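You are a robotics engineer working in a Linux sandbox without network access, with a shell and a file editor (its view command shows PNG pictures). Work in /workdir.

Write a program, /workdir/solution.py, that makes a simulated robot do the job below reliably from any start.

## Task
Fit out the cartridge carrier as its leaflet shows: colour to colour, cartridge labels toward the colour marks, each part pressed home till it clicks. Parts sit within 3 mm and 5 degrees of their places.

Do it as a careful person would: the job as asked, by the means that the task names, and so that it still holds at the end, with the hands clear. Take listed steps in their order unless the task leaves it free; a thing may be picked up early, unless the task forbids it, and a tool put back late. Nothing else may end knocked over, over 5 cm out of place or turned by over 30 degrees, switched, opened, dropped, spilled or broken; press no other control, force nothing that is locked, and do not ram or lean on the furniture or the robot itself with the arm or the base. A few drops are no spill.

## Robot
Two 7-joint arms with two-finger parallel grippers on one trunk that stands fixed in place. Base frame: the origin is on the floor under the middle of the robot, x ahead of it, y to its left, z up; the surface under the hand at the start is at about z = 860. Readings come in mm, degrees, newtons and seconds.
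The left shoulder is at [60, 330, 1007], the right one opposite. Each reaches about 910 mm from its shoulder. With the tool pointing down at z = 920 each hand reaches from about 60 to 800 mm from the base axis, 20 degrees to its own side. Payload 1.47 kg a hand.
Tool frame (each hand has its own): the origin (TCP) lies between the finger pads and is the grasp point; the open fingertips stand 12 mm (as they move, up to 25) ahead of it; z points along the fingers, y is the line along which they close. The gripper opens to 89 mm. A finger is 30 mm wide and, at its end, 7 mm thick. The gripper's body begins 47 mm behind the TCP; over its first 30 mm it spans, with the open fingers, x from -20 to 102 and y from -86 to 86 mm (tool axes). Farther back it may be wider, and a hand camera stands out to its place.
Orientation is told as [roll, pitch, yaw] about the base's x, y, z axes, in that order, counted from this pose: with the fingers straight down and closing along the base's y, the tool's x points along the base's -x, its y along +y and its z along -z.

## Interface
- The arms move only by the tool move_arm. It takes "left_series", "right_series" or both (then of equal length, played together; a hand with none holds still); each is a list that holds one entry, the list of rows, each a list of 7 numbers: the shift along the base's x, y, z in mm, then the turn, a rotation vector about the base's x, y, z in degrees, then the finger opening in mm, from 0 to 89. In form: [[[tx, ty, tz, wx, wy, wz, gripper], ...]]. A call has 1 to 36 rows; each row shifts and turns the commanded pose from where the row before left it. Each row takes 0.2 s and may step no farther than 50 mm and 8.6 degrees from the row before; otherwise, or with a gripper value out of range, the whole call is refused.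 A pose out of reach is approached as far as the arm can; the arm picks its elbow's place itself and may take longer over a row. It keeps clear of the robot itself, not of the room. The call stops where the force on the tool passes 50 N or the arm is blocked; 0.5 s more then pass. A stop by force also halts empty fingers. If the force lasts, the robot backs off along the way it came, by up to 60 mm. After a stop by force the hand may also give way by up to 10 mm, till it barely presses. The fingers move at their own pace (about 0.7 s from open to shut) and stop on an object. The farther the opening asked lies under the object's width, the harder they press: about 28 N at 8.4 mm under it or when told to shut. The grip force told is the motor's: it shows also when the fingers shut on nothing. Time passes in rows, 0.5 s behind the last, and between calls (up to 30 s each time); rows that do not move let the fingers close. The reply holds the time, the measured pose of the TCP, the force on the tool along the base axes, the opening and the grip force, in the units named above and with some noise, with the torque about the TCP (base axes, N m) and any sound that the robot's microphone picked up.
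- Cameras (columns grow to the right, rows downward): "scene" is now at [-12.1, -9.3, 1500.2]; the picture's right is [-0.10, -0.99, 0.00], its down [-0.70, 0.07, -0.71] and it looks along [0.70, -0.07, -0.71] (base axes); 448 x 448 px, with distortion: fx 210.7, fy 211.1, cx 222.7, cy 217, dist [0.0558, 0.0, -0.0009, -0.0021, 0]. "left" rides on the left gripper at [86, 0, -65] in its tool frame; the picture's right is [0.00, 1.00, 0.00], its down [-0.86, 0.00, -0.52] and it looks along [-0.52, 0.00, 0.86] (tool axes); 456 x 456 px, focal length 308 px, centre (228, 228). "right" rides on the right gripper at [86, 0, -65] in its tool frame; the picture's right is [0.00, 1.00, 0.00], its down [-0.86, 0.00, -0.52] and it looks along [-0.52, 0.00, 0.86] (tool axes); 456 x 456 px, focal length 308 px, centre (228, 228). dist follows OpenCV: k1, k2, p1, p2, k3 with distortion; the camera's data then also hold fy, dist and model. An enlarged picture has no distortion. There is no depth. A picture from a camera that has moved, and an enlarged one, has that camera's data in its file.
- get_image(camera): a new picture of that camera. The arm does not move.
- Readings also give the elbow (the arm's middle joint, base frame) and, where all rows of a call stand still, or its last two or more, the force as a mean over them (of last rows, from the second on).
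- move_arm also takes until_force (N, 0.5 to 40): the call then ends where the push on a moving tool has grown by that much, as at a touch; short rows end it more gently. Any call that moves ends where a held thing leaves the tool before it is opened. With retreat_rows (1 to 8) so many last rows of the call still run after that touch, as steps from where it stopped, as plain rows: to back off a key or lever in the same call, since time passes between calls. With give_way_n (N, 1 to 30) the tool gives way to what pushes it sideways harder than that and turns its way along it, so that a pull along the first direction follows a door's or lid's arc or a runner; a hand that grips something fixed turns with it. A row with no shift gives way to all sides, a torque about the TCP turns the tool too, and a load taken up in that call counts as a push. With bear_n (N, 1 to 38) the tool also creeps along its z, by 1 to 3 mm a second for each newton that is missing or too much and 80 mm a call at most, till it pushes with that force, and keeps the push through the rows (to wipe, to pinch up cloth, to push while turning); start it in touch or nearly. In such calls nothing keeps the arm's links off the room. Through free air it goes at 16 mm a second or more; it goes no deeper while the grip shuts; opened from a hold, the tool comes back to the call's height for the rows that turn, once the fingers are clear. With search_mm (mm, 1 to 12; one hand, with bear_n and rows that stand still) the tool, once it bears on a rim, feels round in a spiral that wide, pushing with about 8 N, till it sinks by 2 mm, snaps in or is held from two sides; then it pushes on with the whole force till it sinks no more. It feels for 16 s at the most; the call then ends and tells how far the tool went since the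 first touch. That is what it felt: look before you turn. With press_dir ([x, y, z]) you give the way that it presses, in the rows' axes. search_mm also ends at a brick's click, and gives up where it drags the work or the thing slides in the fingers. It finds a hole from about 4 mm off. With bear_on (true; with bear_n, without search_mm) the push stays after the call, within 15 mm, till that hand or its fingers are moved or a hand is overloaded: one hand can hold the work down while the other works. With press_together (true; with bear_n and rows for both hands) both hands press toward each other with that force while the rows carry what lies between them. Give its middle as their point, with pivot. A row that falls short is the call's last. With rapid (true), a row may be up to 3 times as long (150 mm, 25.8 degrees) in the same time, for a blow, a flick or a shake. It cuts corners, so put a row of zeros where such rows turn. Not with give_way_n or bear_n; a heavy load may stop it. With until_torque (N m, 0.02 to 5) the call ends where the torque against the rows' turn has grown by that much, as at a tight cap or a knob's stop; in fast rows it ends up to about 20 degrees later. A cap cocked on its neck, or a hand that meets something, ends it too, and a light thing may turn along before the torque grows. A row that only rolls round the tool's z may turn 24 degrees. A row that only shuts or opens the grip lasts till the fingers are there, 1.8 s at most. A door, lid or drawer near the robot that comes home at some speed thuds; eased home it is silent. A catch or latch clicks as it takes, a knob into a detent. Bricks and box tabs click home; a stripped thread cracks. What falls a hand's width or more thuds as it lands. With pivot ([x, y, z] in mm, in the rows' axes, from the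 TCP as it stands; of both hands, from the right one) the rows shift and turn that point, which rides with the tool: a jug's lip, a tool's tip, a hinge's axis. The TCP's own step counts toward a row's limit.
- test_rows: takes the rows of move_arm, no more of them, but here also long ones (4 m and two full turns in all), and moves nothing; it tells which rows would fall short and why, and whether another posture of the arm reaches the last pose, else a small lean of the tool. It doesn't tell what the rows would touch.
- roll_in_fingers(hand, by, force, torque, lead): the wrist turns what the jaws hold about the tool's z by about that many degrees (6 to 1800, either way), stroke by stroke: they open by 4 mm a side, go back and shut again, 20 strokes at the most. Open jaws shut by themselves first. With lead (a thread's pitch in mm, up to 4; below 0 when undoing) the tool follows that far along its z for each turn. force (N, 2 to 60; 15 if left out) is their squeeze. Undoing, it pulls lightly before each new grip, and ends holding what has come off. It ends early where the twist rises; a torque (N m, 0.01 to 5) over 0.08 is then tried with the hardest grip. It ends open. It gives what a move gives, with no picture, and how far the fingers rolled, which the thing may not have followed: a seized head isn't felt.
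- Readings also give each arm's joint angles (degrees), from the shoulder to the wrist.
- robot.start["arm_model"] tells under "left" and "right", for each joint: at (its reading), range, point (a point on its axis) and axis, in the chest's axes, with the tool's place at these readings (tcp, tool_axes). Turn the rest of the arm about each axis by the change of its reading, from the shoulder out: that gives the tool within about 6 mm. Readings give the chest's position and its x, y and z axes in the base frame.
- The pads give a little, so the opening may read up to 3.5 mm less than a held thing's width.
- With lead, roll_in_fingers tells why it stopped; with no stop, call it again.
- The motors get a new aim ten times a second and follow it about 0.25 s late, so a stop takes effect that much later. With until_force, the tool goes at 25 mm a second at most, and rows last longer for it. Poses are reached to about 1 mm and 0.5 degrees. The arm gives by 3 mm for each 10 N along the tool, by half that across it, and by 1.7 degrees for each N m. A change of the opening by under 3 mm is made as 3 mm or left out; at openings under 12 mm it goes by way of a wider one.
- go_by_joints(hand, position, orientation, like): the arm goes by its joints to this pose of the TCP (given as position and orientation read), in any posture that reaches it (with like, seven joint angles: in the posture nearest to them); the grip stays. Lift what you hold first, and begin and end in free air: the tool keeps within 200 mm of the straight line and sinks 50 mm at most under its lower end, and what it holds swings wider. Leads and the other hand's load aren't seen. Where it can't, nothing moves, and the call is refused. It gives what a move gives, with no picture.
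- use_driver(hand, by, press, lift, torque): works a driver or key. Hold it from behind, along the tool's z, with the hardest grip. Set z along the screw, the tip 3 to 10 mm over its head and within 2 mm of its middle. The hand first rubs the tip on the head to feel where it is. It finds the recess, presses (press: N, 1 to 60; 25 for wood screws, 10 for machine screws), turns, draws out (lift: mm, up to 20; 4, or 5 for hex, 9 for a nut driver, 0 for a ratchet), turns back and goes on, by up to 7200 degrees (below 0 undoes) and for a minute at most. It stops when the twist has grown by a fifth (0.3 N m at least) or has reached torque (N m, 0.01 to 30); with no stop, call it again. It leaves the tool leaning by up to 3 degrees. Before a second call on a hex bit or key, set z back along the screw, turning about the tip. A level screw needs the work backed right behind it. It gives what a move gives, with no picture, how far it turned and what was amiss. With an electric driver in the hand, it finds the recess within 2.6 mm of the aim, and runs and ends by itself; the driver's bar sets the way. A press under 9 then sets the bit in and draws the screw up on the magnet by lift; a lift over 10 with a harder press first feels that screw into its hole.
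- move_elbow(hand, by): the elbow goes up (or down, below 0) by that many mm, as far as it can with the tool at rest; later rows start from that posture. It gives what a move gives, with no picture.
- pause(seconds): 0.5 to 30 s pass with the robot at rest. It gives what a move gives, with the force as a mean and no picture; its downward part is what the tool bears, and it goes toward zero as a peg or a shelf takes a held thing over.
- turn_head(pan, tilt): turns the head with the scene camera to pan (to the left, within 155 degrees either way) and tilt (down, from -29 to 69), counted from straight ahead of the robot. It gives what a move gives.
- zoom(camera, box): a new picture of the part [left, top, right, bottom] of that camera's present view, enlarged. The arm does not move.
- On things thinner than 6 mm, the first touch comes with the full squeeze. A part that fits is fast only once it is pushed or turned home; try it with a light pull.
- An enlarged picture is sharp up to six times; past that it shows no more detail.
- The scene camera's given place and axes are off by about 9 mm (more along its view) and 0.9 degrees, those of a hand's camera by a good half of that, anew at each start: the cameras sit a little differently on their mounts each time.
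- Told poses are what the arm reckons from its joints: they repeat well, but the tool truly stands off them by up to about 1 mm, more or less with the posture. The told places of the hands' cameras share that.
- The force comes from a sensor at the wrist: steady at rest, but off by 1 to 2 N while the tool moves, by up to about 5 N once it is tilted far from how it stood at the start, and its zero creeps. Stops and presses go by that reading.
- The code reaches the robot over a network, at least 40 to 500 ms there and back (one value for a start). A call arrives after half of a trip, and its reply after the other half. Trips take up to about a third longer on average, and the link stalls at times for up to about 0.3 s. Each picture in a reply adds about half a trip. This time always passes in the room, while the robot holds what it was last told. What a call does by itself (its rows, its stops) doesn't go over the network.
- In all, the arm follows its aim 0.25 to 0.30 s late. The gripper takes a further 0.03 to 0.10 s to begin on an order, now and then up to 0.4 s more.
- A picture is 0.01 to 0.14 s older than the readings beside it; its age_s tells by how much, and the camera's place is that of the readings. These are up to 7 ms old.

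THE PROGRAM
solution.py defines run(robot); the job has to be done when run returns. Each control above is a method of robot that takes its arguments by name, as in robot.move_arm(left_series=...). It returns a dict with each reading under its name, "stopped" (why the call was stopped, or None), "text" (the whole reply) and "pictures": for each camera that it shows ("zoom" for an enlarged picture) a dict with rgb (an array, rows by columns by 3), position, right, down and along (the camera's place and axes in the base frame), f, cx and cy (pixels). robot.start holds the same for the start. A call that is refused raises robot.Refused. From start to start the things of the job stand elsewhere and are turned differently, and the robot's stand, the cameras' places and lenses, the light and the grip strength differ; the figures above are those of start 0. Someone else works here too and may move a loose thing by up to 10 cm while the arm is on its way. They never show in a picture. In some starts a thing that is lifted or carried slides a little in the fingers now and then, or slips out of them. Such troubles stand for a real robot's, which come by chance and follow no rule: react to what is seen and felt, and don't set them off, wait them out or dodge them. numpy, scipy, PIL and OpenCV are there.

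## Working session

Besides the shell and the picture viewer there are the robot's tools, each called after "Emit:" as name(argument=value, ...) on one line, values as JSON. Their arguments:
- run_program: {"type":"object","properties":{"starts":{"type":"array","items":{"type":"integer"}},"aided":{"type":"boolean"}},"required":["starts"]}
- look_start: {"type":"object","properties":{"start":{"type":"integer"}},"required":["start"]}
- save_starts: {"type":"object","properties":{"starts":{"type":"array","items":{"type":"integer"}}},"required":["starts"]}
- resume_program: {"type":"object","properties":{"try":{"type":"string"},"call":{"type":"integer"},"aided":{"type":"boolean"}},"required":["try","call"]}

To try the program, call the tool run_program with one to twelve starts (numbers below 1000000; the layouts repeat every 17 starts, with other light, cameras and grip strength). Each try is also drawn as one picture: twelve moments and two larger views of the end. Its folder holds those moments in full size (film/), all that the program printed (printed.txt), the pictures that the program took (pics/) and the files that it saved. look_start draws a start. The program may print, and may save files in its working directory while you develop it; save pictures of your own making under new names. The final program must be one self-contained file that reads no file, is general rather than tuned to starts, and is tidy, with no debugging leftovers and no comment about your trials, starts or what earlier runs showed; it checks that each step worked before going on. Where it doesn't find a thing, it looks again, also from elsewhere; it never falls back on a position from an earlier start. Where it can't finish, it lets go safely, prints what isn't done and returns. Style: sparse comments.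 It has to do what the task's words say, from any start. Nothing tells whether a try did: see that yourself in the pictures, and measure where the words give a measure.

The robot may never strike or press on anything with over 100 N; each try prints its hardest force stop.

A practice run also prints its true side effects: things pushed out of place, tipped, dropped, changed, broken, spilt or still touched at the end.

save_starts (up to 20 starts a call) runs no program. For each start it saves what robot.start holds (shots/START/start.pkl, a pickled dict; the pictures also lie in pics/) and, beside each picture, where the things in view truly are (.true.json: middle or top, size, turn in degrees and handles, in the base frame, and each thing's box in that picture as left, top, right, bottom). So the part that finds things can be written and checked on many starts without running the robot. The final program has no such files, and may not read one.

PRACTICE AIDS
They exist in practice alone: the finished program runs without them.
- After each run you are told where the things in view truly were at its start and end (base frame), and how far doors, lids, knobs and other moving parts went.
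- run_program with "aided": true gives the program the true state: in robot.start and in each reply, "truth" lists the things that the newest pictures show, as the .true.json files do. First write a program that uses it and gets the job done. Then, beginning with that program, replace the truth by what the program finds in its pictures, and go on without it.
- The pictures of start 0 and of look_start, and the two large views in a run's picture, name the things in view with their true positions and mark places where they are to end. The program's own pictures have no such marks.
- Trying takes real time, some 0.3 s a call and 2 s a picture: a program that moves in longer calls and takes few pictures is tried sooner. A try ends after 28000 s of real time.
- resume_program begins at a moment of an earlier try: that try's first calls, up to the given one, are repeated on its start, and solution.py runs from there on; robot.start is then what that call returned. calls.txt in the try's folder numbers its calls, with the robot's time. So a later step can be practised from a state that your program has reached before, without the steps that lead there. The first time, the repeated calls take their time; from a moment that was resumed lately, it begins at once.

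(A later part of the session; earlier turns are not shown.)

```bash
cd /workdir && cut -c1-250 runs/009_start4/log.txt | grep -v -e ' pic ' -e 'recognise' | head -120
```

```text
[4 14]   find_board -> ([548. -42. 866.], 0.00)
[8 21]   sight_fingers -> (0.77, [  2.8  33.9 121.1])
[8 21]   register -> (T[571.2 -66.  865.8] z[0.01, 0.01, 1.0], 0.50)
[8 21]   register -> (T[537.2 -44.2 842.3] z[0.02, -0.01, 1.0], 0.14)
[8 21]   register -> (T[571.3 -66.  865.8] z[0.01, 0.01, 1.0], 0.50)
[11 28]   register -> (T[573.2 -66.3 865.5] z[-0.0, 0.01, 1.0], 0.48)
[14 38]   register -> (T[573.2 -63.8 866.1] z[-0.01, -0.0, 1.0], 0.52)
[17 48]    by_joints left [ 330.  420. 1120.]
[22 54]   sight_fingers -> (0.83, [ -0.8  30.6 107.5])
[22 54]   register -> (T[571.7 -65.9 867.6] z[0.0, 0.0, 1.0], 0.59)
[25 61]   register -> (T[571.2 -64.8 867. ] z[0.0, -0.0, 1.0], 0.56)
[28 71]   register -> (T[571.8 -64.5 867.7] z[-0.0, -0.0, 1.0], 0.58)
[28 71] survey
[49 121]   search white bar -> 0.86
[49 121]   search amber head -> 0.76
[49 121]   search blue cartridge -> 0.93
[49 121]   search pink cartridge -> 0.71
[49 121]   search yellow cartridge -> 0.58
[49 121]   search orange sensor -> 0.86
[49 121]   search black cartridge -> 0.81
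[49 121]   search grey cartridge -> 1.02
[49 121]   search blue connector -> 0.88
[49 121]   search pink connector -> 0.86
[49 121]   search yellow connector -> 0.89
[49 121]   search black connector -> 0.69
[49 121]   search grey connector -> 0.42
[49 121] locate amber head
[52 149]    by_joints left [ 330.   420.  1120.3]
[56 156]    by_joints right [ 470.2 -221.8 1013.4]
[60 161]   inspect amber head -> True
[60 161]   plan amber head -> <fit right w44 o58 at [ 452.1 -231.8  898.4] lean 2 yaw -100>
[60 161] pick amber head <fit right w44 o58 at [ 452.1 -231.8  898.4] lean 2 yaw -100>
[68 177] insert amber head <fit right w44 o58 at [ 452.1 -231.8  898.4] lean 2 yaw -100>
[69 181]    move r {} [567.8 -49.8 947.4] F [-0.2  0.  -0.2] w 43.9 | right joints allow a turn about the tool's z of: [150.0, -210.0]
[70 181]    fit part 0.66 [1.1, -0.68, -0.73, 0.33, -1.25, 0.11]
[71 181]    fit carrier 0.35 [-0.39, 0.02, 0.63, -0.05, 0.01, -0.02]
[72 182]    move r {} [566.3 -48.8 947. ] F [-0.1 -0.4 -0.2] w 43.9 | right joints allow a turn about the tool's z of: [150.0, -230.0]
[73 184]    move r {'until_force': 6} [566.1 -49.7 916.4] F [-0.2 -0.2 -0.4] w 43.9 | right joints allow a turn about the tool's z of: [180.0, -230.0]
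[74 184]    fit part 0.44 [-1.07, -0.07, -0.3, 0.12, 1.94, -0.15]
[75 184]    fit carrier 0.38 [-0.52, 0.08, 0.76, -0.04, 0.06, -0.01]
[76 185]    move r {} [566.1 -48.7 916.4] F [ 0.2 -0.1 -0.5] w 43.9 | right joints allow a turn about the tool's z of: [180.0, -240.0]
[77 186]    move r {'until_force': 6} [565.7 -48.9 917.7] F [-0.2 -0.4 -0.5] w 43.9 | right joints allow a turn about the tool's z of: [180.0, -240.0]
[78 189]    move r {'until_force': 5} [565.6 -48.5 906.1] F [-0.7 -0.5  0.1] w 43.9 | right joints allow a turn about the tool's z of: [180.0, -240.0] stopped in row 12 (right hand): the force on the tool changed by as much as was asked; the commande
[79 190]    move r {} [566.2 -48.9 906.2] F [-1.9  0.5  2.5] w 43.9 | right joints allow a turn about the tool's z of: [180.0, -240.0]
[80 192]    move r {} [566.2 -48.9 906.2] F [-2.2 -0.2  3.4] w 43.9 | right joints allow a turn about the tool's z of: [180.0, -240.0]
[81 193]    move r {} [565.6 -49.2 905.5] F [-3.9 -0.8  4.6] w 43.9 | right joints allow a turn about the tool's z of: [180.0, -240.0]
[82 194]    move r {} [565.4 -49.3 905.1] F [-5.4 -1.6  6.1] w 43.9 | right joints allow a turn about the tool's z of: [180.0, -240.0]
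[83 195]    move r {} [565.4 -49.2 905.1] F [-6.2 -1.9  7.5] w 43.9 | right joints allow a turn about the tool's z of: [180.0, -240.0]
[84 197]    move r {} [565.4 -49.2 905. ] F [-7.1 -2.4  9. ] w 43.9 | right joints allow a turn about the tool's z of: [180.0, -240.0]
[85 198]    move r {} [565.4 -49.2 905. ] F [-8.1 -2.8 10.8] w 43.9 | right joints allow a turn about the tool's z of: [180.0, -240.0]
[86 199]    move r {} [565.2 -49.  905.1] F [-8.5 -3.2 12. ] w 43.9 | right joints allow a turn about the tool's z of: [180.0, -240.0]
[87 201]    move r {} [565.4 -49.4 904.7] F [-0.2  0.2 -0.2] w 47.9 | right joints allow a turn about the tool's z of: [180.0, -240.0]
[88 202]    move r {} [566.4 -49.8 943.3] F [-0.2 -0.1 -0.4] w 47.9 | right joints allow a turn about the tool's z of: [150.0, -230.0]
[88 202] locate orange sensor
[93 210]   inspect orange sensor -> True
[93 210]   plan orange sensor -> <shift right w20 o34.0 at [ 502.4 -135.2  893.3] lean 1 yaw 163>
[93 210]   choose_place orange sensor -> (T[317.1 -20.  887.8] z[-0.01, -0.01, -1.0], [ 0.7 -0.2  0.2  2.3  0.   1.1  0.1])
[93 210] pick orange sensor <shift right w20 o34.0 at [ 502.4 -135.2  893.3] lean 1 yaw 163>
[100 227] TROUBLE in pick the grip missed
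[100 227] Traceback (most recent call last):
  File "solution.py", line 1394, in run
    try: job.run()
         ~~~~~~~^^
  File "solution.py", line 1322, in run
    self.fit_part(part)
    ~~~~~~~~~~~~~^^^^^^
  File "solution.py", line 1313, in fit_part
    self.pick(part, grasp)
    ~~~~~~~~~^^^^^^^^^^^^^
  File "solution.py", line 1365, in g
    try: r = f(*a, **k)
             ~^^^^^^^^^
  File "solution.py", line 1255, in pick
    raise Trouble('the grip missed')
<run_path>.Trouble: the grip missed
```

```bash
cd /workdir && ls && ls src dev runs && wc -l src/*.py && cat src/00* 2>/dev/null; cat src/10_geom.py src/20_models.py
```

```text
dev
m.png
m0.png
m1.png
m5.png
pics
runs
shots
solution.py
src
start0
truths.py
dev:
base.py
build.sh
cal.py
cal007.pkl
cal008.pkl
collect.py
collect2.py
debug.py
kin.py
measure.py
mont.py
survey_test.py
t.sh
tools.py

runs:
002_start1
003_start0
004_start0
005_start0
006_start0
006_start1
006_start2
007_start0
007_start13
007_start2
007_start4
007_start5
007_start8
008_start13
008_start4
009_start4

src:
10_geom.py
20_models.py
30_fit.py
40_find.py
45_bench.py
50_arm.py
60_plan.py
70_job.py
  180 src/10_geom.py
  108 src/20_models.py
  163 src/30_fit.py
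  210 src/40_find.py
   74 src/45_bench.py
  141 src/50_arm.py
  181 src/60_plan.py
  270 src/70_job.py
 1327 total
from functools import cached_property

import cv2
import numpy as np
from scipy.optimize import least_squares
from scipy.spatial.transform import Rotation

X, Y, Z = np.eye(3)
DOWN = np.diag([-1.0, 1.0, -1.0])
CORNERS = np.array(list(np.ndindex(2, 2, 2)), bool)


# ---------------------------------------------------------------- geometry

def frame(R=None, p=(0, 0, 0)):
    T = np.eye(4)
    if R is not None:
        T[:3, :3] = R
    T[:3, 3] = p
    return T


def inverse(T):
    return frame(T[:3, :3].T, -T[:3, :3].T @ T[:3, 3])


def apply(T, P):
    return np.asarray(P, float) @ T[:3, :3].T + T[:3, 3]


def turn(axis, degrees=1.0):
    return Rotation.from_rotvec(np.asarray(axis, float) * degrees, degrees=True).as_matrix()


def turn_between(Ra, Rb):
    return Rotation.from_matrix(Rb[:3, :3] @ Ra[:3, :3].T).as_rotvec(degrees=True)


def shifted(T, d):
    return frame(T[:3, :3], T[:3, 3] + d)


def nudged(T, x):
    """T shifted by x[:3] mm and turned by x[3:] degrees about its own origin, in base axes."""
    return frame(turn(x[3:6]) @ T[:3, :3], T[:3, 3] + x[:3])


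def gap(A, B):
    return np.r_[B[:3, 3] - A[:3, 3], turn_between(A, B)]


def norm(v):
    return np.linalg.norm(v, axis=-1)


def unit(v):
    return v / np.maximum(norm(v), 1e-9)[..., None]


def first(pair):
    return pair[0]


def tool_axes(yaw=0.0, pitch=0.0, roll=0.0):
    return Rotation.from_euler('xyz', [roll, pitch, yaw], degrees=True).as_matrix() @ DOWN


class Shape:
    """Boxes (x0, x1, y0, y1, z0, z1), upright cones (x, y, z0, z1, r0, r1) and painted rectangles."""

    def __init__(self, boxes=(), cones=(), paint=(), bevel=0.0, step=1.5, pale=False):
        b = np.array(boxes, float).reshape(-1, 3, 2)
        self.lo, self.hi = b.min(2), b.max(2)
        self.cones = np.array(cones, float).reshape(-1, 6)
        self.paint, self.bevel, self.step, self.pale = paint, bevel, step, pale
        ring = np.array([[np.cos(t), np.sin(t), 0] for t in np.arange(12) * np.pi / 6])
        self.hulls = [np.where(CORNERS, hi, lo) for lo, hi in zip(self.lo, self.hi)]
        self.hulls += [np.r_[[x, y, z0] + r0 * ring, [x, y, z1] + r1 * ring] for x, y, z0, z1, r0, r1 in self.cones]
        self.corners = np.vstack(self.hulls)

    @cached_property
    def skin(self):
        """Points all over the surface."""
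        P, step = self.hulls[len(self.lo):], 3 * max(self.step, 1.2)
        for lo, hi in zip(self.lo, self.hi):
            axes = [np.linspace(a, b, int((b - a) / step) + 2) for a, b in zip(lo, hi)]
            grid = np.stack(np.meshgrid(*axes), -1).reshape(-1, 3)
            P.append(grid[((grid == lo) | (grid == hi)).any(1)])
        P = np.vstack(P)
        return P[self.depth(P) > -0.1]

    def depth(self, P):
        """Distance from the surface, below zero inside."""
        q = np.maximum(self.lo - P[:, None], P[:, None] - self.hi)
        d = [norm(np.maximum(q, 0)) + np.minimum(q.max(2), 0)]
        for x, y, z0, z1, r0, r1 in self.cones:
            r = np.interp(P[:, 2], [z0, z1], [r0, r1])
            q = np.c_[norm(P[:, :2] - [x, y]) - r, np.maximum(z0 - P[:, 2], P[:, 2] - z1)]
            d.append((norm(np.maximum(q, 0)) + np.minimum(q.max(1), 0))[:, None])
        return np.hstack(d).min(1)

    def hides(self, eye, P, grow=-0.05):
        """Which of the points P this shape hides from the eye."""
        D = P - eye
        D[np.abs(D) < 1e-9] = 1e-9
        a, b = (self.lo - grow - eye) / D[:, None], (self.hi + grow - eye) / D[:, None]
        enter, leave = np.minimum(a, b).max(2), np.maximum(a, b).min(2)
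        hit = ((enter < leave) & (enter < 1) & (leave > 0)).any(1)
        for x, y, z0, z1, r0, r1 in self.cones:
            o = eye[:2] - [x, y]
            qa, qb = (D[:, :2] ** 2).sum(1), D[:, :2] @ o
            disc = qb ** 2 - qa * (o @ o - (min(r0, r1) + grow) ** 2)
            root = np.sqrt(np.maximum(disc, 0))
            a, b = (z0 - grow - eye[2]) / D[:, 2], (z1 + grow - eye[2]) / D[:, 2]
            enter = np.maximum((-qb - root) / qa, np.minimum(a, b))
            leave = np.minimum((-qb + root) / qa, np.maximum(a, b))
            hit |= (disc > 0) & (enter < leave) & (enter < 1) & (leave > 0)
        return hit

    @cached_property
    def edges(self):
        """Rows of point, direction, the two faces' normals and bevel."""
        rows = []

        def line(a, b, n1, n2, bevel):
            n = max(1, int((norm(b - a) - 1) / self.step))
            for s in (np.arange(n) + 1) / (n + 1):
                rows.append(np.r_[a + s * (b - a), unit(b - a), n1, n2, bevel])

        for lo, hi in zip(self.lo, self.hi):
            for i, j, m in ((0, 1, 2), (1, 2, 0), (2, 0, 1)):
                for sj, sm in ((-1, -1), (-1, 1), (1, -1), (1, 1)):
                    a = lo.copy()
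                    a[j], a[m] = (lo, hi)[sj > 0][j], (lo, hi)[sm > 0][m]
                    n1, n2 = sj * np.eye(3)[j], sm * np.eye(3)[m]
                    line(a, a + (hi - lo) * np.eye(3)[i], n1, n2, self.bevel)
        for x, y, z0, z1, r0, r1 in self.cones:
            for z, r, cap in ((z0, r0, -Z), (z1, r1, Z)):
                for t in np.linspace(0, 2 * np.pi, max(12, int(6.3 * r / self.step)), endpoint=False):
                    out = np.array([np.cos(t), np.sin(t), 0])
                    side = unit(out + Z * (r0 - r1) / (z1 - z0))
                    rows.append(np.r_[[x, y, z] + r * out, np.cross(Z, out), side, cap, 0])
        E = np.array(rows)
        free = [self.depth(E[:, :3] + 0.2 * E[:, i:i + 3] - 0.1 * E[:, j:j + 3]) > 0
                for i, j in ((6, 9), (9, 6))]
        rows = list(E[free[0] & free[1]])
        for corners, n in self.paint:
            corners = np.array(corners, float)
            for a, b in zip(corners, np.roll(corners, 1, 0)):
                line(a, b, n, n, 0)
        return np.array(rows)

    def outline(self, eye):
        """The edge points seen from the eye: point, direction, outward normal, on the silhouette, of a lit top."""
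        E = self.edges
        P, D, n1, n2 = E[:, :3], E[:, 3:6], E[:, 6:9], E[:, 9:12]
        v = unit(eye - P)
        f1, f2 = (n1 * v).sum(1), (n2 * v).sum(1)
        rim = (f1 > 0) != (f2 > 0)
        out = unit(np.cross(D, v))
        out *= np.sign((out * (n1 + n2)).sum(1))[:, None]
        P = P + E[:, 12:13] * (np.where(rim[:, None], out, unit(n1 + n2)) - n1 - n2)
        keep = (np.maximum(f1, f2) > 0.02) & (rim | (np.minimum(f1, f2) > 0.08))
        lit = self.pale & (np.maximum(n1[:, 2], n2[:, 2]) > 0.9)
        out = np.where(rim[:, None], out, (n1 + n2) * [1, 1, 0])
        rows = [np.c_[P, D, out, rim, lit][keep]]
        probe = [(E[:, :3] + 0.05 * (n1 + n2))[keep]]
        for x, y, z0, z1, r0, r1 in self.cones:
            o = eye[:2] - [x, y]
            reach = (r0 + (r1 - r0) * (eye[2] - z0) / (z1 - z0)) / max(norm(o), 1e-6)
            if abs(reach) > 0.97 or z1 - z0 < 2:
                continue
            s = np.linspace(0, 1, int((z1 - z0) / self.step) + 2)[1:-1, None]
            for side in (-1, 1):
                t = np.arctan2(o[1], o[0]) + side * np.arccos(reach)
                n = np.array([np.cos(t), np.sin(t), 0])
                a, b = [x, y, z0] + r0 * n, [x, y, z1] + r1 * n
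                rows.append(np.c_[a + s * (b - a), np.tile(np.r_[unit(b - a), n, 1, 0], (len(s), 1))])
                probe.append(a + s * (b - a) + 0.05 * n)
        return np.vstack(rows)[~self.hides(eye, np.vstack(probe))]


# ---------------------------------------------------------------- the hand, the carrier and the parts

def tip(opening):
    """How far the fingertips stand ahead of the TCP."""
    return np.sqrt(55.0 ** 2 - (opening / 2 - 9) ** 2) - 29.9


def fingers(opening):
    t, y = tip(opening), opening / 2
    parts = [(15, 0, 7, 39, 0), (8, 7, 13.5, 52, 9), (8, 3, 20, 56, 38), (15, 5, 24, 90, 42), (8, 5, 60, 90, 52)]
    return Shape([(-w, w, s * (y + a), s * (y + b), t - z0, t - z1) for s in (-1, 1) for w, a, b, z0, z1 in parts])


def finger_lines(opening):
    """The fingers' outline as the hand's camera sees it, in the form of Shape.outline."""
    lines = [((15.86, 6.85, -6), (15.86, 6.85, -15), -Y), ((15.65, 2.5, -2.72), (15.65, 6.5, -2.72), -X - Z),
             ((10, 0, -1.82), (-10, 0, -1.82), Y), ((-14.32, 0, -7), (-14.32, 0, -33), Y),
             ((6.2, 8.5, -10.22), (6.2, 12, -10.22), -X - Z), ((8.02, 13.78, -19), (8.02, 13.78, -36), -Y)]
    return np.array([np.r_[(p + [0, opening / 2, tip(opening)]) * m, unit(np.subtract(b, a)) * m, n * m, 1, 1]
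                     for m in np.array([[1, 1, 1], [1, -1, 1]]) for a, b, n in lines for p in np.linspace(a, b, 12)])


def hand(opening):
    """The room that the gripper, its camera and the wrist take up."""
    t, y = tip(opening), opening / 2
    steps = (8.5, 0, 3), (11.5, 3, 7), (14.5, 7, 16), (18.5, 16, 26), (24, 26, 40), (36, 40, 110)
    return Shape([(-15, 15, s * y, s * (y + thick), t - a, t - b) for s in (-1, 1) for thick, a, b in steps]
                 + [(-25, 25, -50, 50, -47, -70), (-38, 38, -50, 50, -70, -110), (-56, -30, -18, 18, -79, -116),
                    (25, 104, -22, 22, -47, -100), (-46, 46, -46, 46, -110, -250)])


def walls(x, y, dx, dy, z0, z1, t=3):
    return [(x - dx - t, x - dx, y - dy - t, y + dy + t, z0, z1), (x + dx, x + dx + t, y - dy - t, y + dy + t, z0, z1),
            (x - dx, x + dx, y - dy - t, y - dy, z0, z1), (x - dx, x + dx, y + dy, y + dy + t, z0, z1)]


# Carrier axes: from the middle of its underside, x away from the colour marks, y toward the black slot.
SLOTS = {'black': 57, 'grey': 32, 'blue': 11, 'pink': -10, 'yellow': -31}
FLOOR, LEDGE, WALL, POST = 3, 20, 39, 64.5
CARRIER = Shape(
    [(-37, 37, -95, 95, 0, FLOOR)] + walls(-5, 15, 25.5, 55.5, FLOOR, WALL)
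    + walls(-5, 15, 14.4, 22.4, FLOOR, 9) + walls(-5, -77, 8.4, 10.4, FLOOR, 12)
    + [(x, x + 6, -40.5, 70.5, FLOOR, LEDGE) for x in (-30.5, 14.5)]
    + [(x, x + 6, y - 1, y + 1, LEDGE, 37.5) for x in (-30.5, 14.5) for y in (-20.5, 0.5, 21.5, 42.5)]
    + [(-23, -11, y - 6, y + 6, FLOOR, POST) for y in (-52, 82)],
    [(-17, y, *c) for y in (-52, 82) for c in ((POST, 73, 3, 3), (73, 74, 3, 2))], bevel=0.4, step=2.0, pale=True)

NEST = Shape([(a * 38, a * 43, b * 81, b * 101, 0, 9) for a in (-1, 1) for b in (-1, 1)]
             + [(x, x + 20, b * 96, b * 101, 0, 9) for x in (-43, -10, 23) for b in (-1, 1)]
             + [(38, 43, -10, 10, 0, 9), (26, 36, -58, 92, FLOOR, 15)])
BOARD, BOARD_SIZE, TABLE_TOP = np.array([-25, 15]), np.array([125, 310]), -6
RIM = Shape(walls(*BOARD, *BOARD_SIZE - 4, 0, 3.5, 4))
SHELF = Shape([(200, 400, -700, 700, 62, 400)])
SHELF_EDGE = np.linspace([200, -700, 62], [200, 700, 62], 200)

# Parts have the carrier's axes when seated, and their origin in the middle of their underside.
NIPPLE = 13.0
HALF_TURNS = [np.eye(3)] + [turn(a, 180) for a in (X, Y, Z)]


class Part:
    """rests: the ways its body can lie; flips: turns that leave its body's outline as it is."""

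    def __init__(self, kind, colour, shape, seat, rests, flips=HALF_TURNS[:1], face=None):
        self.kind, self.colour, self.shape = kind, colour, shape
        self.name = f'{colour} {kind}'
        self.seat, self.rests, self.flips = frame(None, seat), rests, flips
        self.face = face or shape
        self.size = np.ptp(shape.corners, axis=0)
        self.middle = Z * (22 if kind == 'cartridge' else self.size[2] / 2)
        self.small = self.size.max() < 30
        self.T, self.seated = None, False

    def centre(self, T=None):
        return apply(self.T if T is None else T, self.middle)


def cartridge(colour):
    t = 13 if colour == 'black' else 9
    body = [(-25, 25, -t, t, 0, 44)]
    shape = Shape(body, [(NIPPLE, 0, 44, 51, 3.5, 3.5), (NIPPLE, 0, 51, 52, 3.5, 2.7)], bevel=0.4)
    return Part('cartridge', colour, shape, (-5, SLOTS[colour], LEDGE), [turn(X, 90), np.eye(3), turn(Y, 90)],
                HALF_TURNS, Shape(body))


def connector(colour):
    steps = (0, 13, 6.5, 6.5), (13, 14, 6.5, 5.7), (14, 18, 2.1, 2.1), (18, 25, 2.9, 1.8)
    return Part('connector', colour, Shape(cones=[(0, 0, *s) for s in steps], step=0.8),
                (NIPPLE - 5, SLOTS[colour], LEDGE + 44), [turn(X, 94), turn(X, 63), np.eye(3)])


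def kit():
    """The parts in the leaflet's order."""
    head = Shape([(-14, 14, -22, 22, 0, 16)], bevel=0.4,
                 paint=[([(-12.2, -20.6, 16), (12.2, -20.6, 16), (12.2, 20.6, 16), (-12.2, 20.6, 16)], Z)])
    seams = [([(s * 8, -10, 16), (s * 8, 10, 16)], s * X) for s in (-1, 1)]
    sensor = Shape([(-8, 8, -10, 10, 0, 16), (-8, -2, -10, 10, 16, 24), (2, 8, -10, 10, 16, 24)],
                   paint=seams, bevel=0.4, step=1.0)
    holes = [([(3.5 * np.cos(t), y + 3.5 * np.sin(t), z) for t in np.arange(16) * np.pi / 8], Z * np.sign(z - 6))
             for y in (-67, 67) for z in (0, 12)]
    bar = Shape([(-7, 7, -76, 76, 0, 12)], paint=holes, bevel=0.4, step=2.5)
    return ([Part('head', 'amber', head, (-5, 15, FLOOR), [np.eye(3)], face=Shape([(-12.2, 12.2, -20.6, 20.6, 15, 16)])),
             Part('sensor', 'orange', sensor, (-5, -77, FLOOR), [turn(Y, 90), np.eye(3), turn(X, 90)], HALF_TURNS[:2],
                  Shape([(-8, 8, -10, 10, 0, 24)]))]
            + [cartridge(c) for c in SLOTS] + [connector(c) for c in SLOTS]
            + [Part('bar', 'white', bar, (-17, 15, POST), [np.eye(3)], [np.eye(3), turn(Y, 90)])])
```

```bash
cd /workdir && cat src/30_fit.py src/40_find.py
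```

```text
# ---------------------------------------------------------------- pictures and edge fitting

CAMERA = frame(np.column_stack([Y, [-0.8563, 0, -0.5165], [-0.5165, 0, 0.8563]]), [86, 0, -65])


class View:
    def __init__(self, picture, hand, mount, opening):
        axes = np.column_stack([picture['right'], picture['down'], picture['along']])
        self.told = frame(Rotation.from_matrix(axes).as_matrix(), picture['position'])
        self.T = self.told @ mount
        self.tool = self.told @ inverse(CAMERA)
        self.hand, self.opening = hand, opening
        self.f, self.c = picture['f'], np.array([picture['cx'], picture['cy']]) - 0.5
        self.rgb = np.asarray(picture['rgb'])
        self.img = cv2.GaussianBlur(self.rgb.astype(np.float32), (0, 0), 0.8)
        self.colours = None

    def project(self, P):
        d = (P - self.T[:3, 3]) @ self.T[:3, :3]
        return self.c + self.f * d[..., :2] / np.maximum(d[..., 2:], 1.0)

    def on_plane(self, uv, z):
        d = np.concatenate([(uv - self.c) / self.f, np.ones_like(uv[..., :1])], -1) @ self.T[:3, :3].T
        return self.T[:3, 3] + d * (z - self.T[2, 3]) / np.minimum(d[..., 2:], -1e-3)

    def scale(self, p):
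        return self.f / max((p - self.T[:3, 3]) @ self.T[:3, 2], 1.0)

    def within(self, uv, edge=3):
        return ((uv > edge) & (uv < np.array(self.rgb.shape[1::-1]) - 1 - edge)).all(-1)

    def clear(self, P, others=()):
        """Which points are in the picture and hidden neither by the fingers nor by the others."""
        ok = self.within(self.project(P))
        for shape, T, grow in [(fingers(self.opening), self.tool, 1.0)] + [(s, T, 0.3) for s, T in others]:
            back = inverse(T)
            ok[ok] = ~shape.hides(apply(back, self.T[:3, 3]), apply(back, P[ok]), grow)
        return ok

    def outline(self, shape, T, others=()):
        O = shape.outline(apply(inverse(T), self.T[:3, 3]))
        return O[self.clear(apply(T, O[:, :3]), others)]

    def normals(self, O, T):
        """Pixels of the outline points and the picture's normals there, outward at a silhouette."""
        uv = self.project(apply(T, O[:, :3]))
        t = unit(self.project(apply(T, O[:, :3] + 0.1 * O[:, 3:6])) - uv)
        n = np.c_[-t[:, 1], t[:, 0]]
        out = self.project(apply(T, O[:, :3] + 0.1 * O[:, 6:9])) - uv
        return uv, n * np.where((n * out).sum(1) < 0, -1, 1)[:, None]


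def sample(img, uv):
    flat = uv.reshape(len(uv), -1, 2).astype(np.float32)
    out = cv2.remap(img, flat, None, cv2.INTER_LINEAR, borderMode=cv2.BORDER_REPLICATE)
    return out.reshape(uv.shape[:-1] + img.shape[2:])


def find_edges(view, uv, n, reach, lit):
    """Offsets along n to the picture's edge near each pixel, and how far each is trusted."""
    s = np.arange(-int(reach) - 3, int(reach) + 4)
    line = uv[:, None] + s[:, None] * n[:, None]
    along = n[:, None, ::-1] * [1, -1]
    v = sum(sample(view.img, line + k * along) for k in (-1.5, 0, 1.5)) / 3
    g = v[:, 2:] - v[:, :-2]
    g = norm(g) / 2 * ((g.sum(2) < 0) | (lit[:, None] == 0))
    a, b, c = g[:, :-2], g[:, 1:-1], g[:, 2:]
    s = s[2:-2]
    merit = np.sqrt(b) * np.exp(-(s / (reach + 0.5)) ** 2) * ((b >= a) & (b >= c))
    i = np.arange(len(uv)), merit.argmax(1)
    fine = 0.5 * (a[i] - c[i]) / np.minimum(a[i] - 2 * b[i] + c[i], -1e-6)
    return s[i[1]] + np.clip(fine, -0.5, 0.5), np.clip((b[i] - 1.0) / 4, 0, 1) * (merit[i] > 0)


def edge_rows(view, O, T, reach):
    """Linear equations for nudged(T, x) from the edges found within reach mm, in mm."""
    uv, n = view.normals(O, T)
    k = view.scale(T[:3, 3])
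    off, w = find_edges(view, uv, n, max(reach * k, 1.5), O[:, 10])
    P = apply(T, O[:, :3])
    J = np.column_stack([((view.project(P + 0.1 * a) - uv) * n).sum(1) for a in np.eye(3)]) * 10 / k
    J = np.c_[J, np.radians(np.cross(P - T[:3, 3], J))]
    r = off / k
    return J, r, w / (1 + (r / max(0.4 * reach, 0.6 / k)) ** 2) ** 2


def fit(shape, T, views, sigma, others=(), reaches=(2, 2, 1.2, 0.8, 0.5, 0.5), prior=None, axes=np.eye(3)):
    """Pose that lays the shape's edges on the pictures', and the share of them that is matched.

    sigma: how far the pose may lie from the prior, along and about the given axes."""
    prior = T if prior is None else prior
    W = np.kron(np.eye(2), axes[:3, :3].T) / np.array(sigma, float)[:, None]
    matched = 0.0
    for i, reach in enumerate(reaches):
        if i % 2 == 0:
            seen = [(v, O) for v in views for O in [v.outline(shape, T, others)] if len(O) > 8]
        if not seen:
            return T, 0.0
        J, r, w = map(np.concatenate, zip(*[edge_rows(v, O, T, reach) for v, O in seen]))
        matched = w.mean()
        w = w * 40 * len(seen) / len(w) / 0.1 ** 2
        H = J.T @ (J * w[:, None]) + W.T @ W
        T = nudged(T, np.linalg.solve(H, J.T @ (w * r) - W.T @ W @ gap(prior, T)))
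    return T, matched


def register(shape, T, view, reach, others=()):
    """Fit of a large shape that may be off by reach mm: first slid, scaled and rolled across the picture."""
    O = view.outline(shape, T, others)
    if len(O) < 40:
        return T, 0.0
    O = O[::len(O) // 200 + 1]
    k, eye = view.scale(T[:3, 3]), view.T[:3, 3]
    pitch = max(1.0, reach * k / 12)
    img = cv2.GaussianBlur(np.log(view.img.mean(2) + 12), (0, 0), 0.5 * pitch)
    s = np.arange(-12, 13) * pitch
    d = np.stack(np.meshgrid(s, s), -1).reshape(-1, 1, 2)
    ray, tries = unit(T[:3, 3] - eye), []
    for far in np.linspace(-reach, reach, 5):
        for roll in np.linspace(-reach, reach, 3) / 12:
            U = nudged(T, np.r_[far * ray, roll * ray])
            uv, n = view.normals(O, U)
            step = sample(img, uv + d - 0.8 * pitch * n) - sample(img, uv + d + 0.8 * pitch * n)
            score = np.clip(np.where(O[:, 10] > 0, step, np.abs(step)), -0.15, 0.3).mean(1)
            tries.append((score.max(), shifted(U, view.T[:3, :2] @ d[score.argmax(), 0] / k)))
    tries.sort(key=lambda t: -t[0])
    return max((fit(shape, U, [view], [8, 8, 8, 1, 1, 1], others, (2.5, 2.5, 1.5, 1.5, 1, 0.7, 0.6, 0.6))
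                for _, U in tries[:3]), key=lambda t: t[1])


def sight_fingers(view):
    """The share of the fingers' outline that is matched, and the middle of their tips in the camera's own axes."""
    O, tries = finger_lines(view.opening), []
    for far in range(-15, 16, 5):
        for aside in np.array([(0, 0), (4, 0), (-4, 0), (0, 4), (0, -4)]):
            T = view.T @ frame(None, [*aside, far]) @ inverse(CAMERA)
            for reach in (3, 3, 2, 1.5, 1, 0.7, 0.5, 0.5):
                J, r, w = edge_rows(view, O, T, reach)
                J = J[:, :3]
                T = shifted(T, np.linalg.solve(J.T @ (J * w[:, None]) + 0.02 * np.eye(3), J.T @ (w * r)))
            tries.append((w.mean(), apply(inverse(view.T) @ T, 12 * Z)))
    return max(tries, key=first)


def calibrate(sightings, carrier, tips=()):
    """The hand cameras' true mounts and the carrier's pose.

    sightings: (view, the carrier as fitted in it); tips: (hand, the fingertips as its camera sees them)."""
    hands = sorted({view.hand for view, _ in sightings})

    def mounts(x):
        return {name: nudged(np.eye(4), x[6 + 6 * i:12 + 6 * i]) for i, name in enumerate(hands)}

    def misfit(x):
        T, M = nudged(carrier, x), mounts(x)
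        r = [gap(T, v.told @ M[v.hand] @ inverse(v.T) @ seen) / np.repeat([0.5, 0.2], 3) for v, seen in sightings]
        r += [(apply(CAMERA @ M[name], p) - 12 * Z) / [0.3, 0.3, 0.5] for name, p in tips]
        return np.r_[np.concatenate(r), T[2, :2] / 0.001, x[6:] / np.tile(np.repeat([3.5, 0.4], 3), len(hands))]

    x = least_squares(misfit, np.zeros(6 + 6 * len(hands)), loss='soft_l1').x
    return mounts(x), nudged(carrier, x)


# ---------------------------------------------------------------- finding the parts

MAT_TINT, TABLE_TINT = np.float32([-0.267, -0.163]), np.float32([0.07, -0.13])
HUES = {'pink': (332, 26, 0.35), 'blue': (210, 22, 0.35), 'yellow': (60, 17, 0.42), 'amber': (40, 10, 0.42),
        'orange': (14, 14, 0.45)}


def off_board(P):
    """How far points, in the carrier's axes, lie outside the board."""
    return (np.abs(P[..., :2] - BOARD) - BOARD_SIZE).max(-1)


def apart(tints, tint):
    return np.hypot(tints[..., 0] - tint[0], tints[..., 1] - tint[1])


def blot(mask, view, shape, T, value=0):
    for hull in shape.hulls:
        P = apply(T, hull)
        if ((P - view.T[:3, 3]) @ view.T[:3, 2]).min() > 5:
            cv2.fillConvexPoly(mask, cv2.convexHull(np.int32(view.project(P) * 4)), value, shift=2)
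    return mask


class Colours:
    """A picture with its colour cast and shading taken out, by way of the mat and the table."""

    def __init__(self, view, carrier):
        self.view = view
        size = view.rgb.shape[:2]
        uv = np.stack(np.meshgrid(np.arange(0, size[1], 2), np.arange(0, size[0], 2)), -1) + 0.5
        spots = [apply(inverse(carrier), view.on_plane(uv, carrier[2, 3] + z)) for z in (TABLE_TOP, 3.5)]
        low, high = (cv2.resize(np.float32(off_board(P)), size[::-1]) for P in spots)
        mat, table = np.maximum(low, high) < -5, np.minimum(low, high) > 1.5
        self.rim = ~(mat | table)
        self.open = cv2.resize(np.uint8(spots[0][..., 0] < 235), size[::-1])
        for shape, T in ((fingers(view.opening), view.tool), (CARRIER, carrier), (NEST, carrier)):
            blot(self.open, view, shape, T)
        log = np.log(view.img + 8)
        tint = log[..., ::2] - log[..., 1:2]
        off = tint - np.where(mat[..., None], MAT_TINT, TABLE_TINT)
        cast = np.zeros(2, np.float32)
        for limit in (0.3, 0.15, 0.08):
            ground = (self.open > 0) & ~self.rim & (apart(off, cast) < limit) & (view.img[..., 1] > 20)
            if ground.sum() > 300:
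                cast = np.median(off[ground][::7], 0)
        tint -= cast
        spread = 20 * view.scale(view.on_plane(np.array(size[::-1]) / 2, carrier[2, 3])) / 8
        lit = np.dstack([view.img[..., 1] / np.where(mat, 1, 1.33), np.ones(size)]) * (ground[..., None] + 1e-4)
        lit = cv2.GaussianBlur(cv2.resize(lit, None, fx=1 / 8, fy=1 / 8, interpolation=cv2.INTER_AREA), (0, 0), spread)
        self.tone = np.float32(view.img[..., 1] / cv2.resize(lit[..., 0] / lit[..., 1] + 1, size[::-1]))
        self.hsv = cv2.cvtColor(np.float32(view.img / np.exp([cast[0], 0, cast[1]])), cv2.COLOR_RGB2HSV)
        plain = apart(tint, (0, 0))
        like_ground = np.minimum(apart(tint, MAT_TINT), apart(tint, TABLE_TINT) + 0.1 * (high < -20))
        self.neutral = np.minimum((like_ground - plain) / 0.09, (0.22 - plain) / 0.06)
        self.neutral[view.img.min(2) > 235] = 1
        self.cloth = (tint[..., 0] < -0.25) & (np.abs(tint[..., 1] + 0.08) < 0.22) & (np.minimum(low, high) > 8)
        self.maps = {}

    def like(self, colour):
        """From 1 where the picture has this colour to -1 where it has not."""
        if colour not in self.maps:
            h, s, v = np.moveaxis(self.hsv, 2, 0)
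            dark = np.minimum((0.55 - self.tone) / 0.15, (0.3 * v + 8 - s * v) / 4)
            if colour in HUES:
                hue, width, least = HUES[colour]
                least = least * np.clip(1.5 - 0.45 * self.tone, 0.55, 1)
                m = np.minimum((width - np.abs((h - hue + 180) % 360 - 180)) / 3, (s - least) / 0.08)
                m = np.minimum(m, (v - 12) / 10)
            else:
                m = np.maximum(self.neutral, np.minimum(dark, 0.7 if colour == 'black' else 0))
            if colour == 'white':
                bright = np.minimum((self.tone - 1.5) / 0.25, np.maximum(self.neutral + 0.7, self.tone - 1.9))
                m = np.maximum(bright, np.minimum(np.maximum(m, 1.6 - 2 * self.tone), 0.15))
            self.maps[colour] = np.float32(np.clip(m, -1, 1))
        return self.maps[colour]

    def known(self, colour, others):
        """Where the picture can tell whether there is a loose thing of this colour."""
        mask = self.open * (~self.rim if colour in ('black', 'grey') else True)
        for shape, T in others:
            blot(mask, self.view, shape, T)
        return cv2.erode(mask, np.ones((3, 3), np.uint8)).astype(np.float32)


def stencil(hulls, half, ring):
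    """Weights that sum a colour inside an outline and in a ring round it."""
    fine = np.zeros((6 * half + 3,) * 2, np.uint8)
    for uv in hulls:
        cv2.fillConvexPoly(fine, cv2.convexHull(np.int32(((uv + half) * 3 + 1) * 4)), 255, shift=2)
    inside = cv2.resize(fine, (2 * half + 1,) * 2, interpolation=cv2.INTER_AREA).astype(np.float32)
    around = cv2.dilate(inside, cv2.getStructuringElement(cv2.MORPH_ELLIPSE, (2 * ring + 1,) * 2)) - inside
    return inside / max(inside.sum(), 1), around / max(around.sum(), 1)


class Finder:
    """Seeks one part in a few pictures, among the other things that are known to be there."""

    def __init__(self, part, views, others):
        self.part, self.views, self.others = part, views, others
        self.known = [v.colours.known(part.colour, others) for v in views]
        self.like = [v.colours.like(part.colour) * k for v, k in zip(views, self.known)]

    def glimpses(self, level):
        """Places and radii of the patches of colour that may be the part, the likeliest first."""
        a, b, c = np.sort(self.part.size)
        usual, found = b * c * (0.75 if self.part.kind == 'connector' else 1.1), []
        for v, like in zip(self.views, self.like):
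            mask = cv2.morphologyEx(np.uint8(like > 0.25), cv2.MORPH_OPEN, np.ones((3, 3), np.uint8))
            _, _, stats, centres = cv2.connectedComponentsWithStats(mask)
            for (_, _, w, h, area), uv in zip(stats[1:], centres[1:]):
                p = v.on_plane(uv, level + a / 2)
                k = v.scale(p)
                if 0.12 < area / k ** 2 / usual < 9 and k > 0.4:
                    found.append((abs(np.log(area / k ** 2 / usual)), p, np.clip(max(w, h) / k / 2, 0.5 * c, 70)))
        places = []
        for _, p, radius in sorted(found, key=lambda t: t[0]):
            if all(norm(p - q) > 0.7 * r for q, r in places):
                places.append((p, radius))
        return places[:8]

    def match(self, near, radius, levels):
        """Resting poses whose outlines best cover the part's colour within radius of near."""
        part = self.part
        res = 0.8 if part.small else 1.6
        reach, half = int(radius / res), int((0.62 * norm(part.size) + 5) / res)
        steps = np.arange(-reach - half, reach + half + 1) * res
        grid = np.stack(np.meshgrid(steps, steps, [0]), -1)[:, :, 0]
        pitch = 3 if part.kind == 'bar' else 15 if part.small else 10
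        found = []
        for level, rest in [(z, R) for z in levels for R in part.rests]:
            origin = np.r_[near[:2], level - ((part.shape.corners - part.middle) @ rest[2]).min()]
            patches, weight = [], 0.25
            for v, known, like in zip(self.views, self.known, self.like):
                uv = v.project(origin + grid)
                k, m = (sample(img, uv) * v.within(uv) for img in (known, like))
                patches.append((v.T[:3, 3] - origin, m, np.maximum(m, 0)))
                weight = weight + np.abs(cv2.blur(k, (half, half))[half:-half, half:-half]) ** 0.5
            for yaw in range(0, 180 if part.kind != 'connector' else 360 if rest[2, 2] < 0.9 else 1, pitch):
                R = turn(Z, yaw) @ rest
                solids = [(h - part.middle) @ R.T for h in part.face.hulls]
                total = 0
                for eye, m, positive in patches:
                    flat = [(eye[:2] + (P - eye)[:, :2] * eye[2] / (eye[2] - P[:, 2:])) / res for P in solids]
                    inside, around = stencil(flat, half, 3)
                    total = total + (cv2.matchTemplate(m, inside, cv2.TM_CCORR)
                                     - cv2.matchTemplate(positive, around, cv2.TM_CCORR))
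                _, score, _, at = cv2.minMaxLoc(total / weight)
                found.append((score, frame(R, origin + np.r_[(np.array(at) - reach) * res, 0] - R @ part.middle)))
        return sorted(found, key=first, reverse=True)

    def cover(self, T):
        """How well the part's colour fills its outline at this pose and keeps within it."""
        part, total, weight, tones = self.part, 0.0, 0.25, []
        for v, known, like in zip(self.views, self.known, self.like):
            inside = blot(np.zeros(known.shape, np.uint8), v, part.face, T, 1)
            ring = 2 * int((2.4 if part.small else 4.8) * v.scale(T[:3, 3]) + 0.5) + 1
            around, inside = cv2.dilate(inside, np.ones((ring, ring), np.uint8)) > inside, inside > 0
            if inside.any() and around.any():
                share, seen = v.within(v.project(apply(T, part.face.corners))).mean(), known[inside].mean()
                total += share * (like[inside].mean() - np.maximum(like[around], 0).mean())
                weight += share * seen ** 0.5
                if share * seen > 0.3:
                    tones.append(np.percentile(v.colours.tone[inside & (known > 0)], 65))
        # Black and grey differ in brightness, judged where they glare least.
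        wrong = {'black': 1, 'grey': -1}.get(part.colour, 0) * np.log(min(tones, default=0.78) / 0.78)
        return total / weight - (np.clip(wrong + 0.15, 0, 0.6) if part.colour in ('black', 'grey') else 0)

    def detail(self, T):
        """Evidence from edges, nipple and holes, which tells a part from its flipped twin."""
        part, total = self.part, 0.0
        for v in self.views:
            O = v.outline(part.shape, T, self.others)
            if len(O):
                total += (edge_rows(v, O, T, 0.7)[2] - 0.3).sum() / len(part.shape.edges) * 2
            if part.kind == 'cartridge':
                P = apply(T, [[NIPPLE, 0, z] for z in (47, 49, 51)])
                P += 3.6 * unit(v.T[:3, 3] - P)
                uv = v.project(P[v.clear(P, [(part.face, T), *self.others])])[:, None]
                if len(uv):
                    pale = np.minimum(sample(v.colours.like('grey'), uv), sample(v.colours.tone, uv) * 2 - 2)
                    total += 0.05 * (pale.clip(-1, 1) + sample(v.colours.like('white'), uv)).sum()
            if part.kind == 'bar':
                P = part.centre(T) + 6 * Z + np.outer([-67, 67], T[:3, 1])
                uv = v.project(P[v.clear(P, self.others)])[:, None]
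                if len(uv):
                    total += 0.2 * (0.6 - sample(v.colours.like('white'), uv)).sum() * np.sign(abs(T[2, 2]) - 0.7)
        return total / len(self.views)

    def settle(self, T):
        part, paired = self.part, len(self.views) > 1
        sigma = [3, 3, 2, 4, 4, 6] if paired else [3, 3, 0.3, 1, 1, 6]
        T = fit(part.shape, T, self.views, sigma, self.others, (2.5, 2.5, 1.5, 1.5, 0.8, 0.8))[0]
        twins = [T @ frame(R, part.middle - R @ part.middle) for R in part.flips]
        detail, T = max(((self.detail(U), U) for U in twins), key=first)
        T = fit(part.shape, T, self.views, sigma, self.others, (1, 1, 0.6, 0.5))[0]
        return self.cover(T) + 0.5 * detail, T

    def recognise(self, near, radius, levels):
        """The part's best pose near a place, with a score that is over 0.4 for a good match."""
        part, guesses = self.part, []
        for score, T in self.match(near, radius, levels):
            along = (T[:3, :3] * np.array([U[:3, :3] for _, U in guesses]).reshape(-1, 3, 3)).sum(1)
            alike = along[:, 2] > 0.85 if part.kind == 'connector' else np.abs(along).min(1) > 0.9
            alike = [a and norm(part.centre(T) - part.centre(U)) < 8 for a, (_, U) in zip(alike, guesses)]
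            if score > 0.1 and len(guesses) < 4 and not any(alike) and (not guesses or score > guesses[0][0] - 0.2):
                guesses.append((score, T))
        return max((self.settle(T) for _, T in guesses), key=first, default=(-1.0, None))
```

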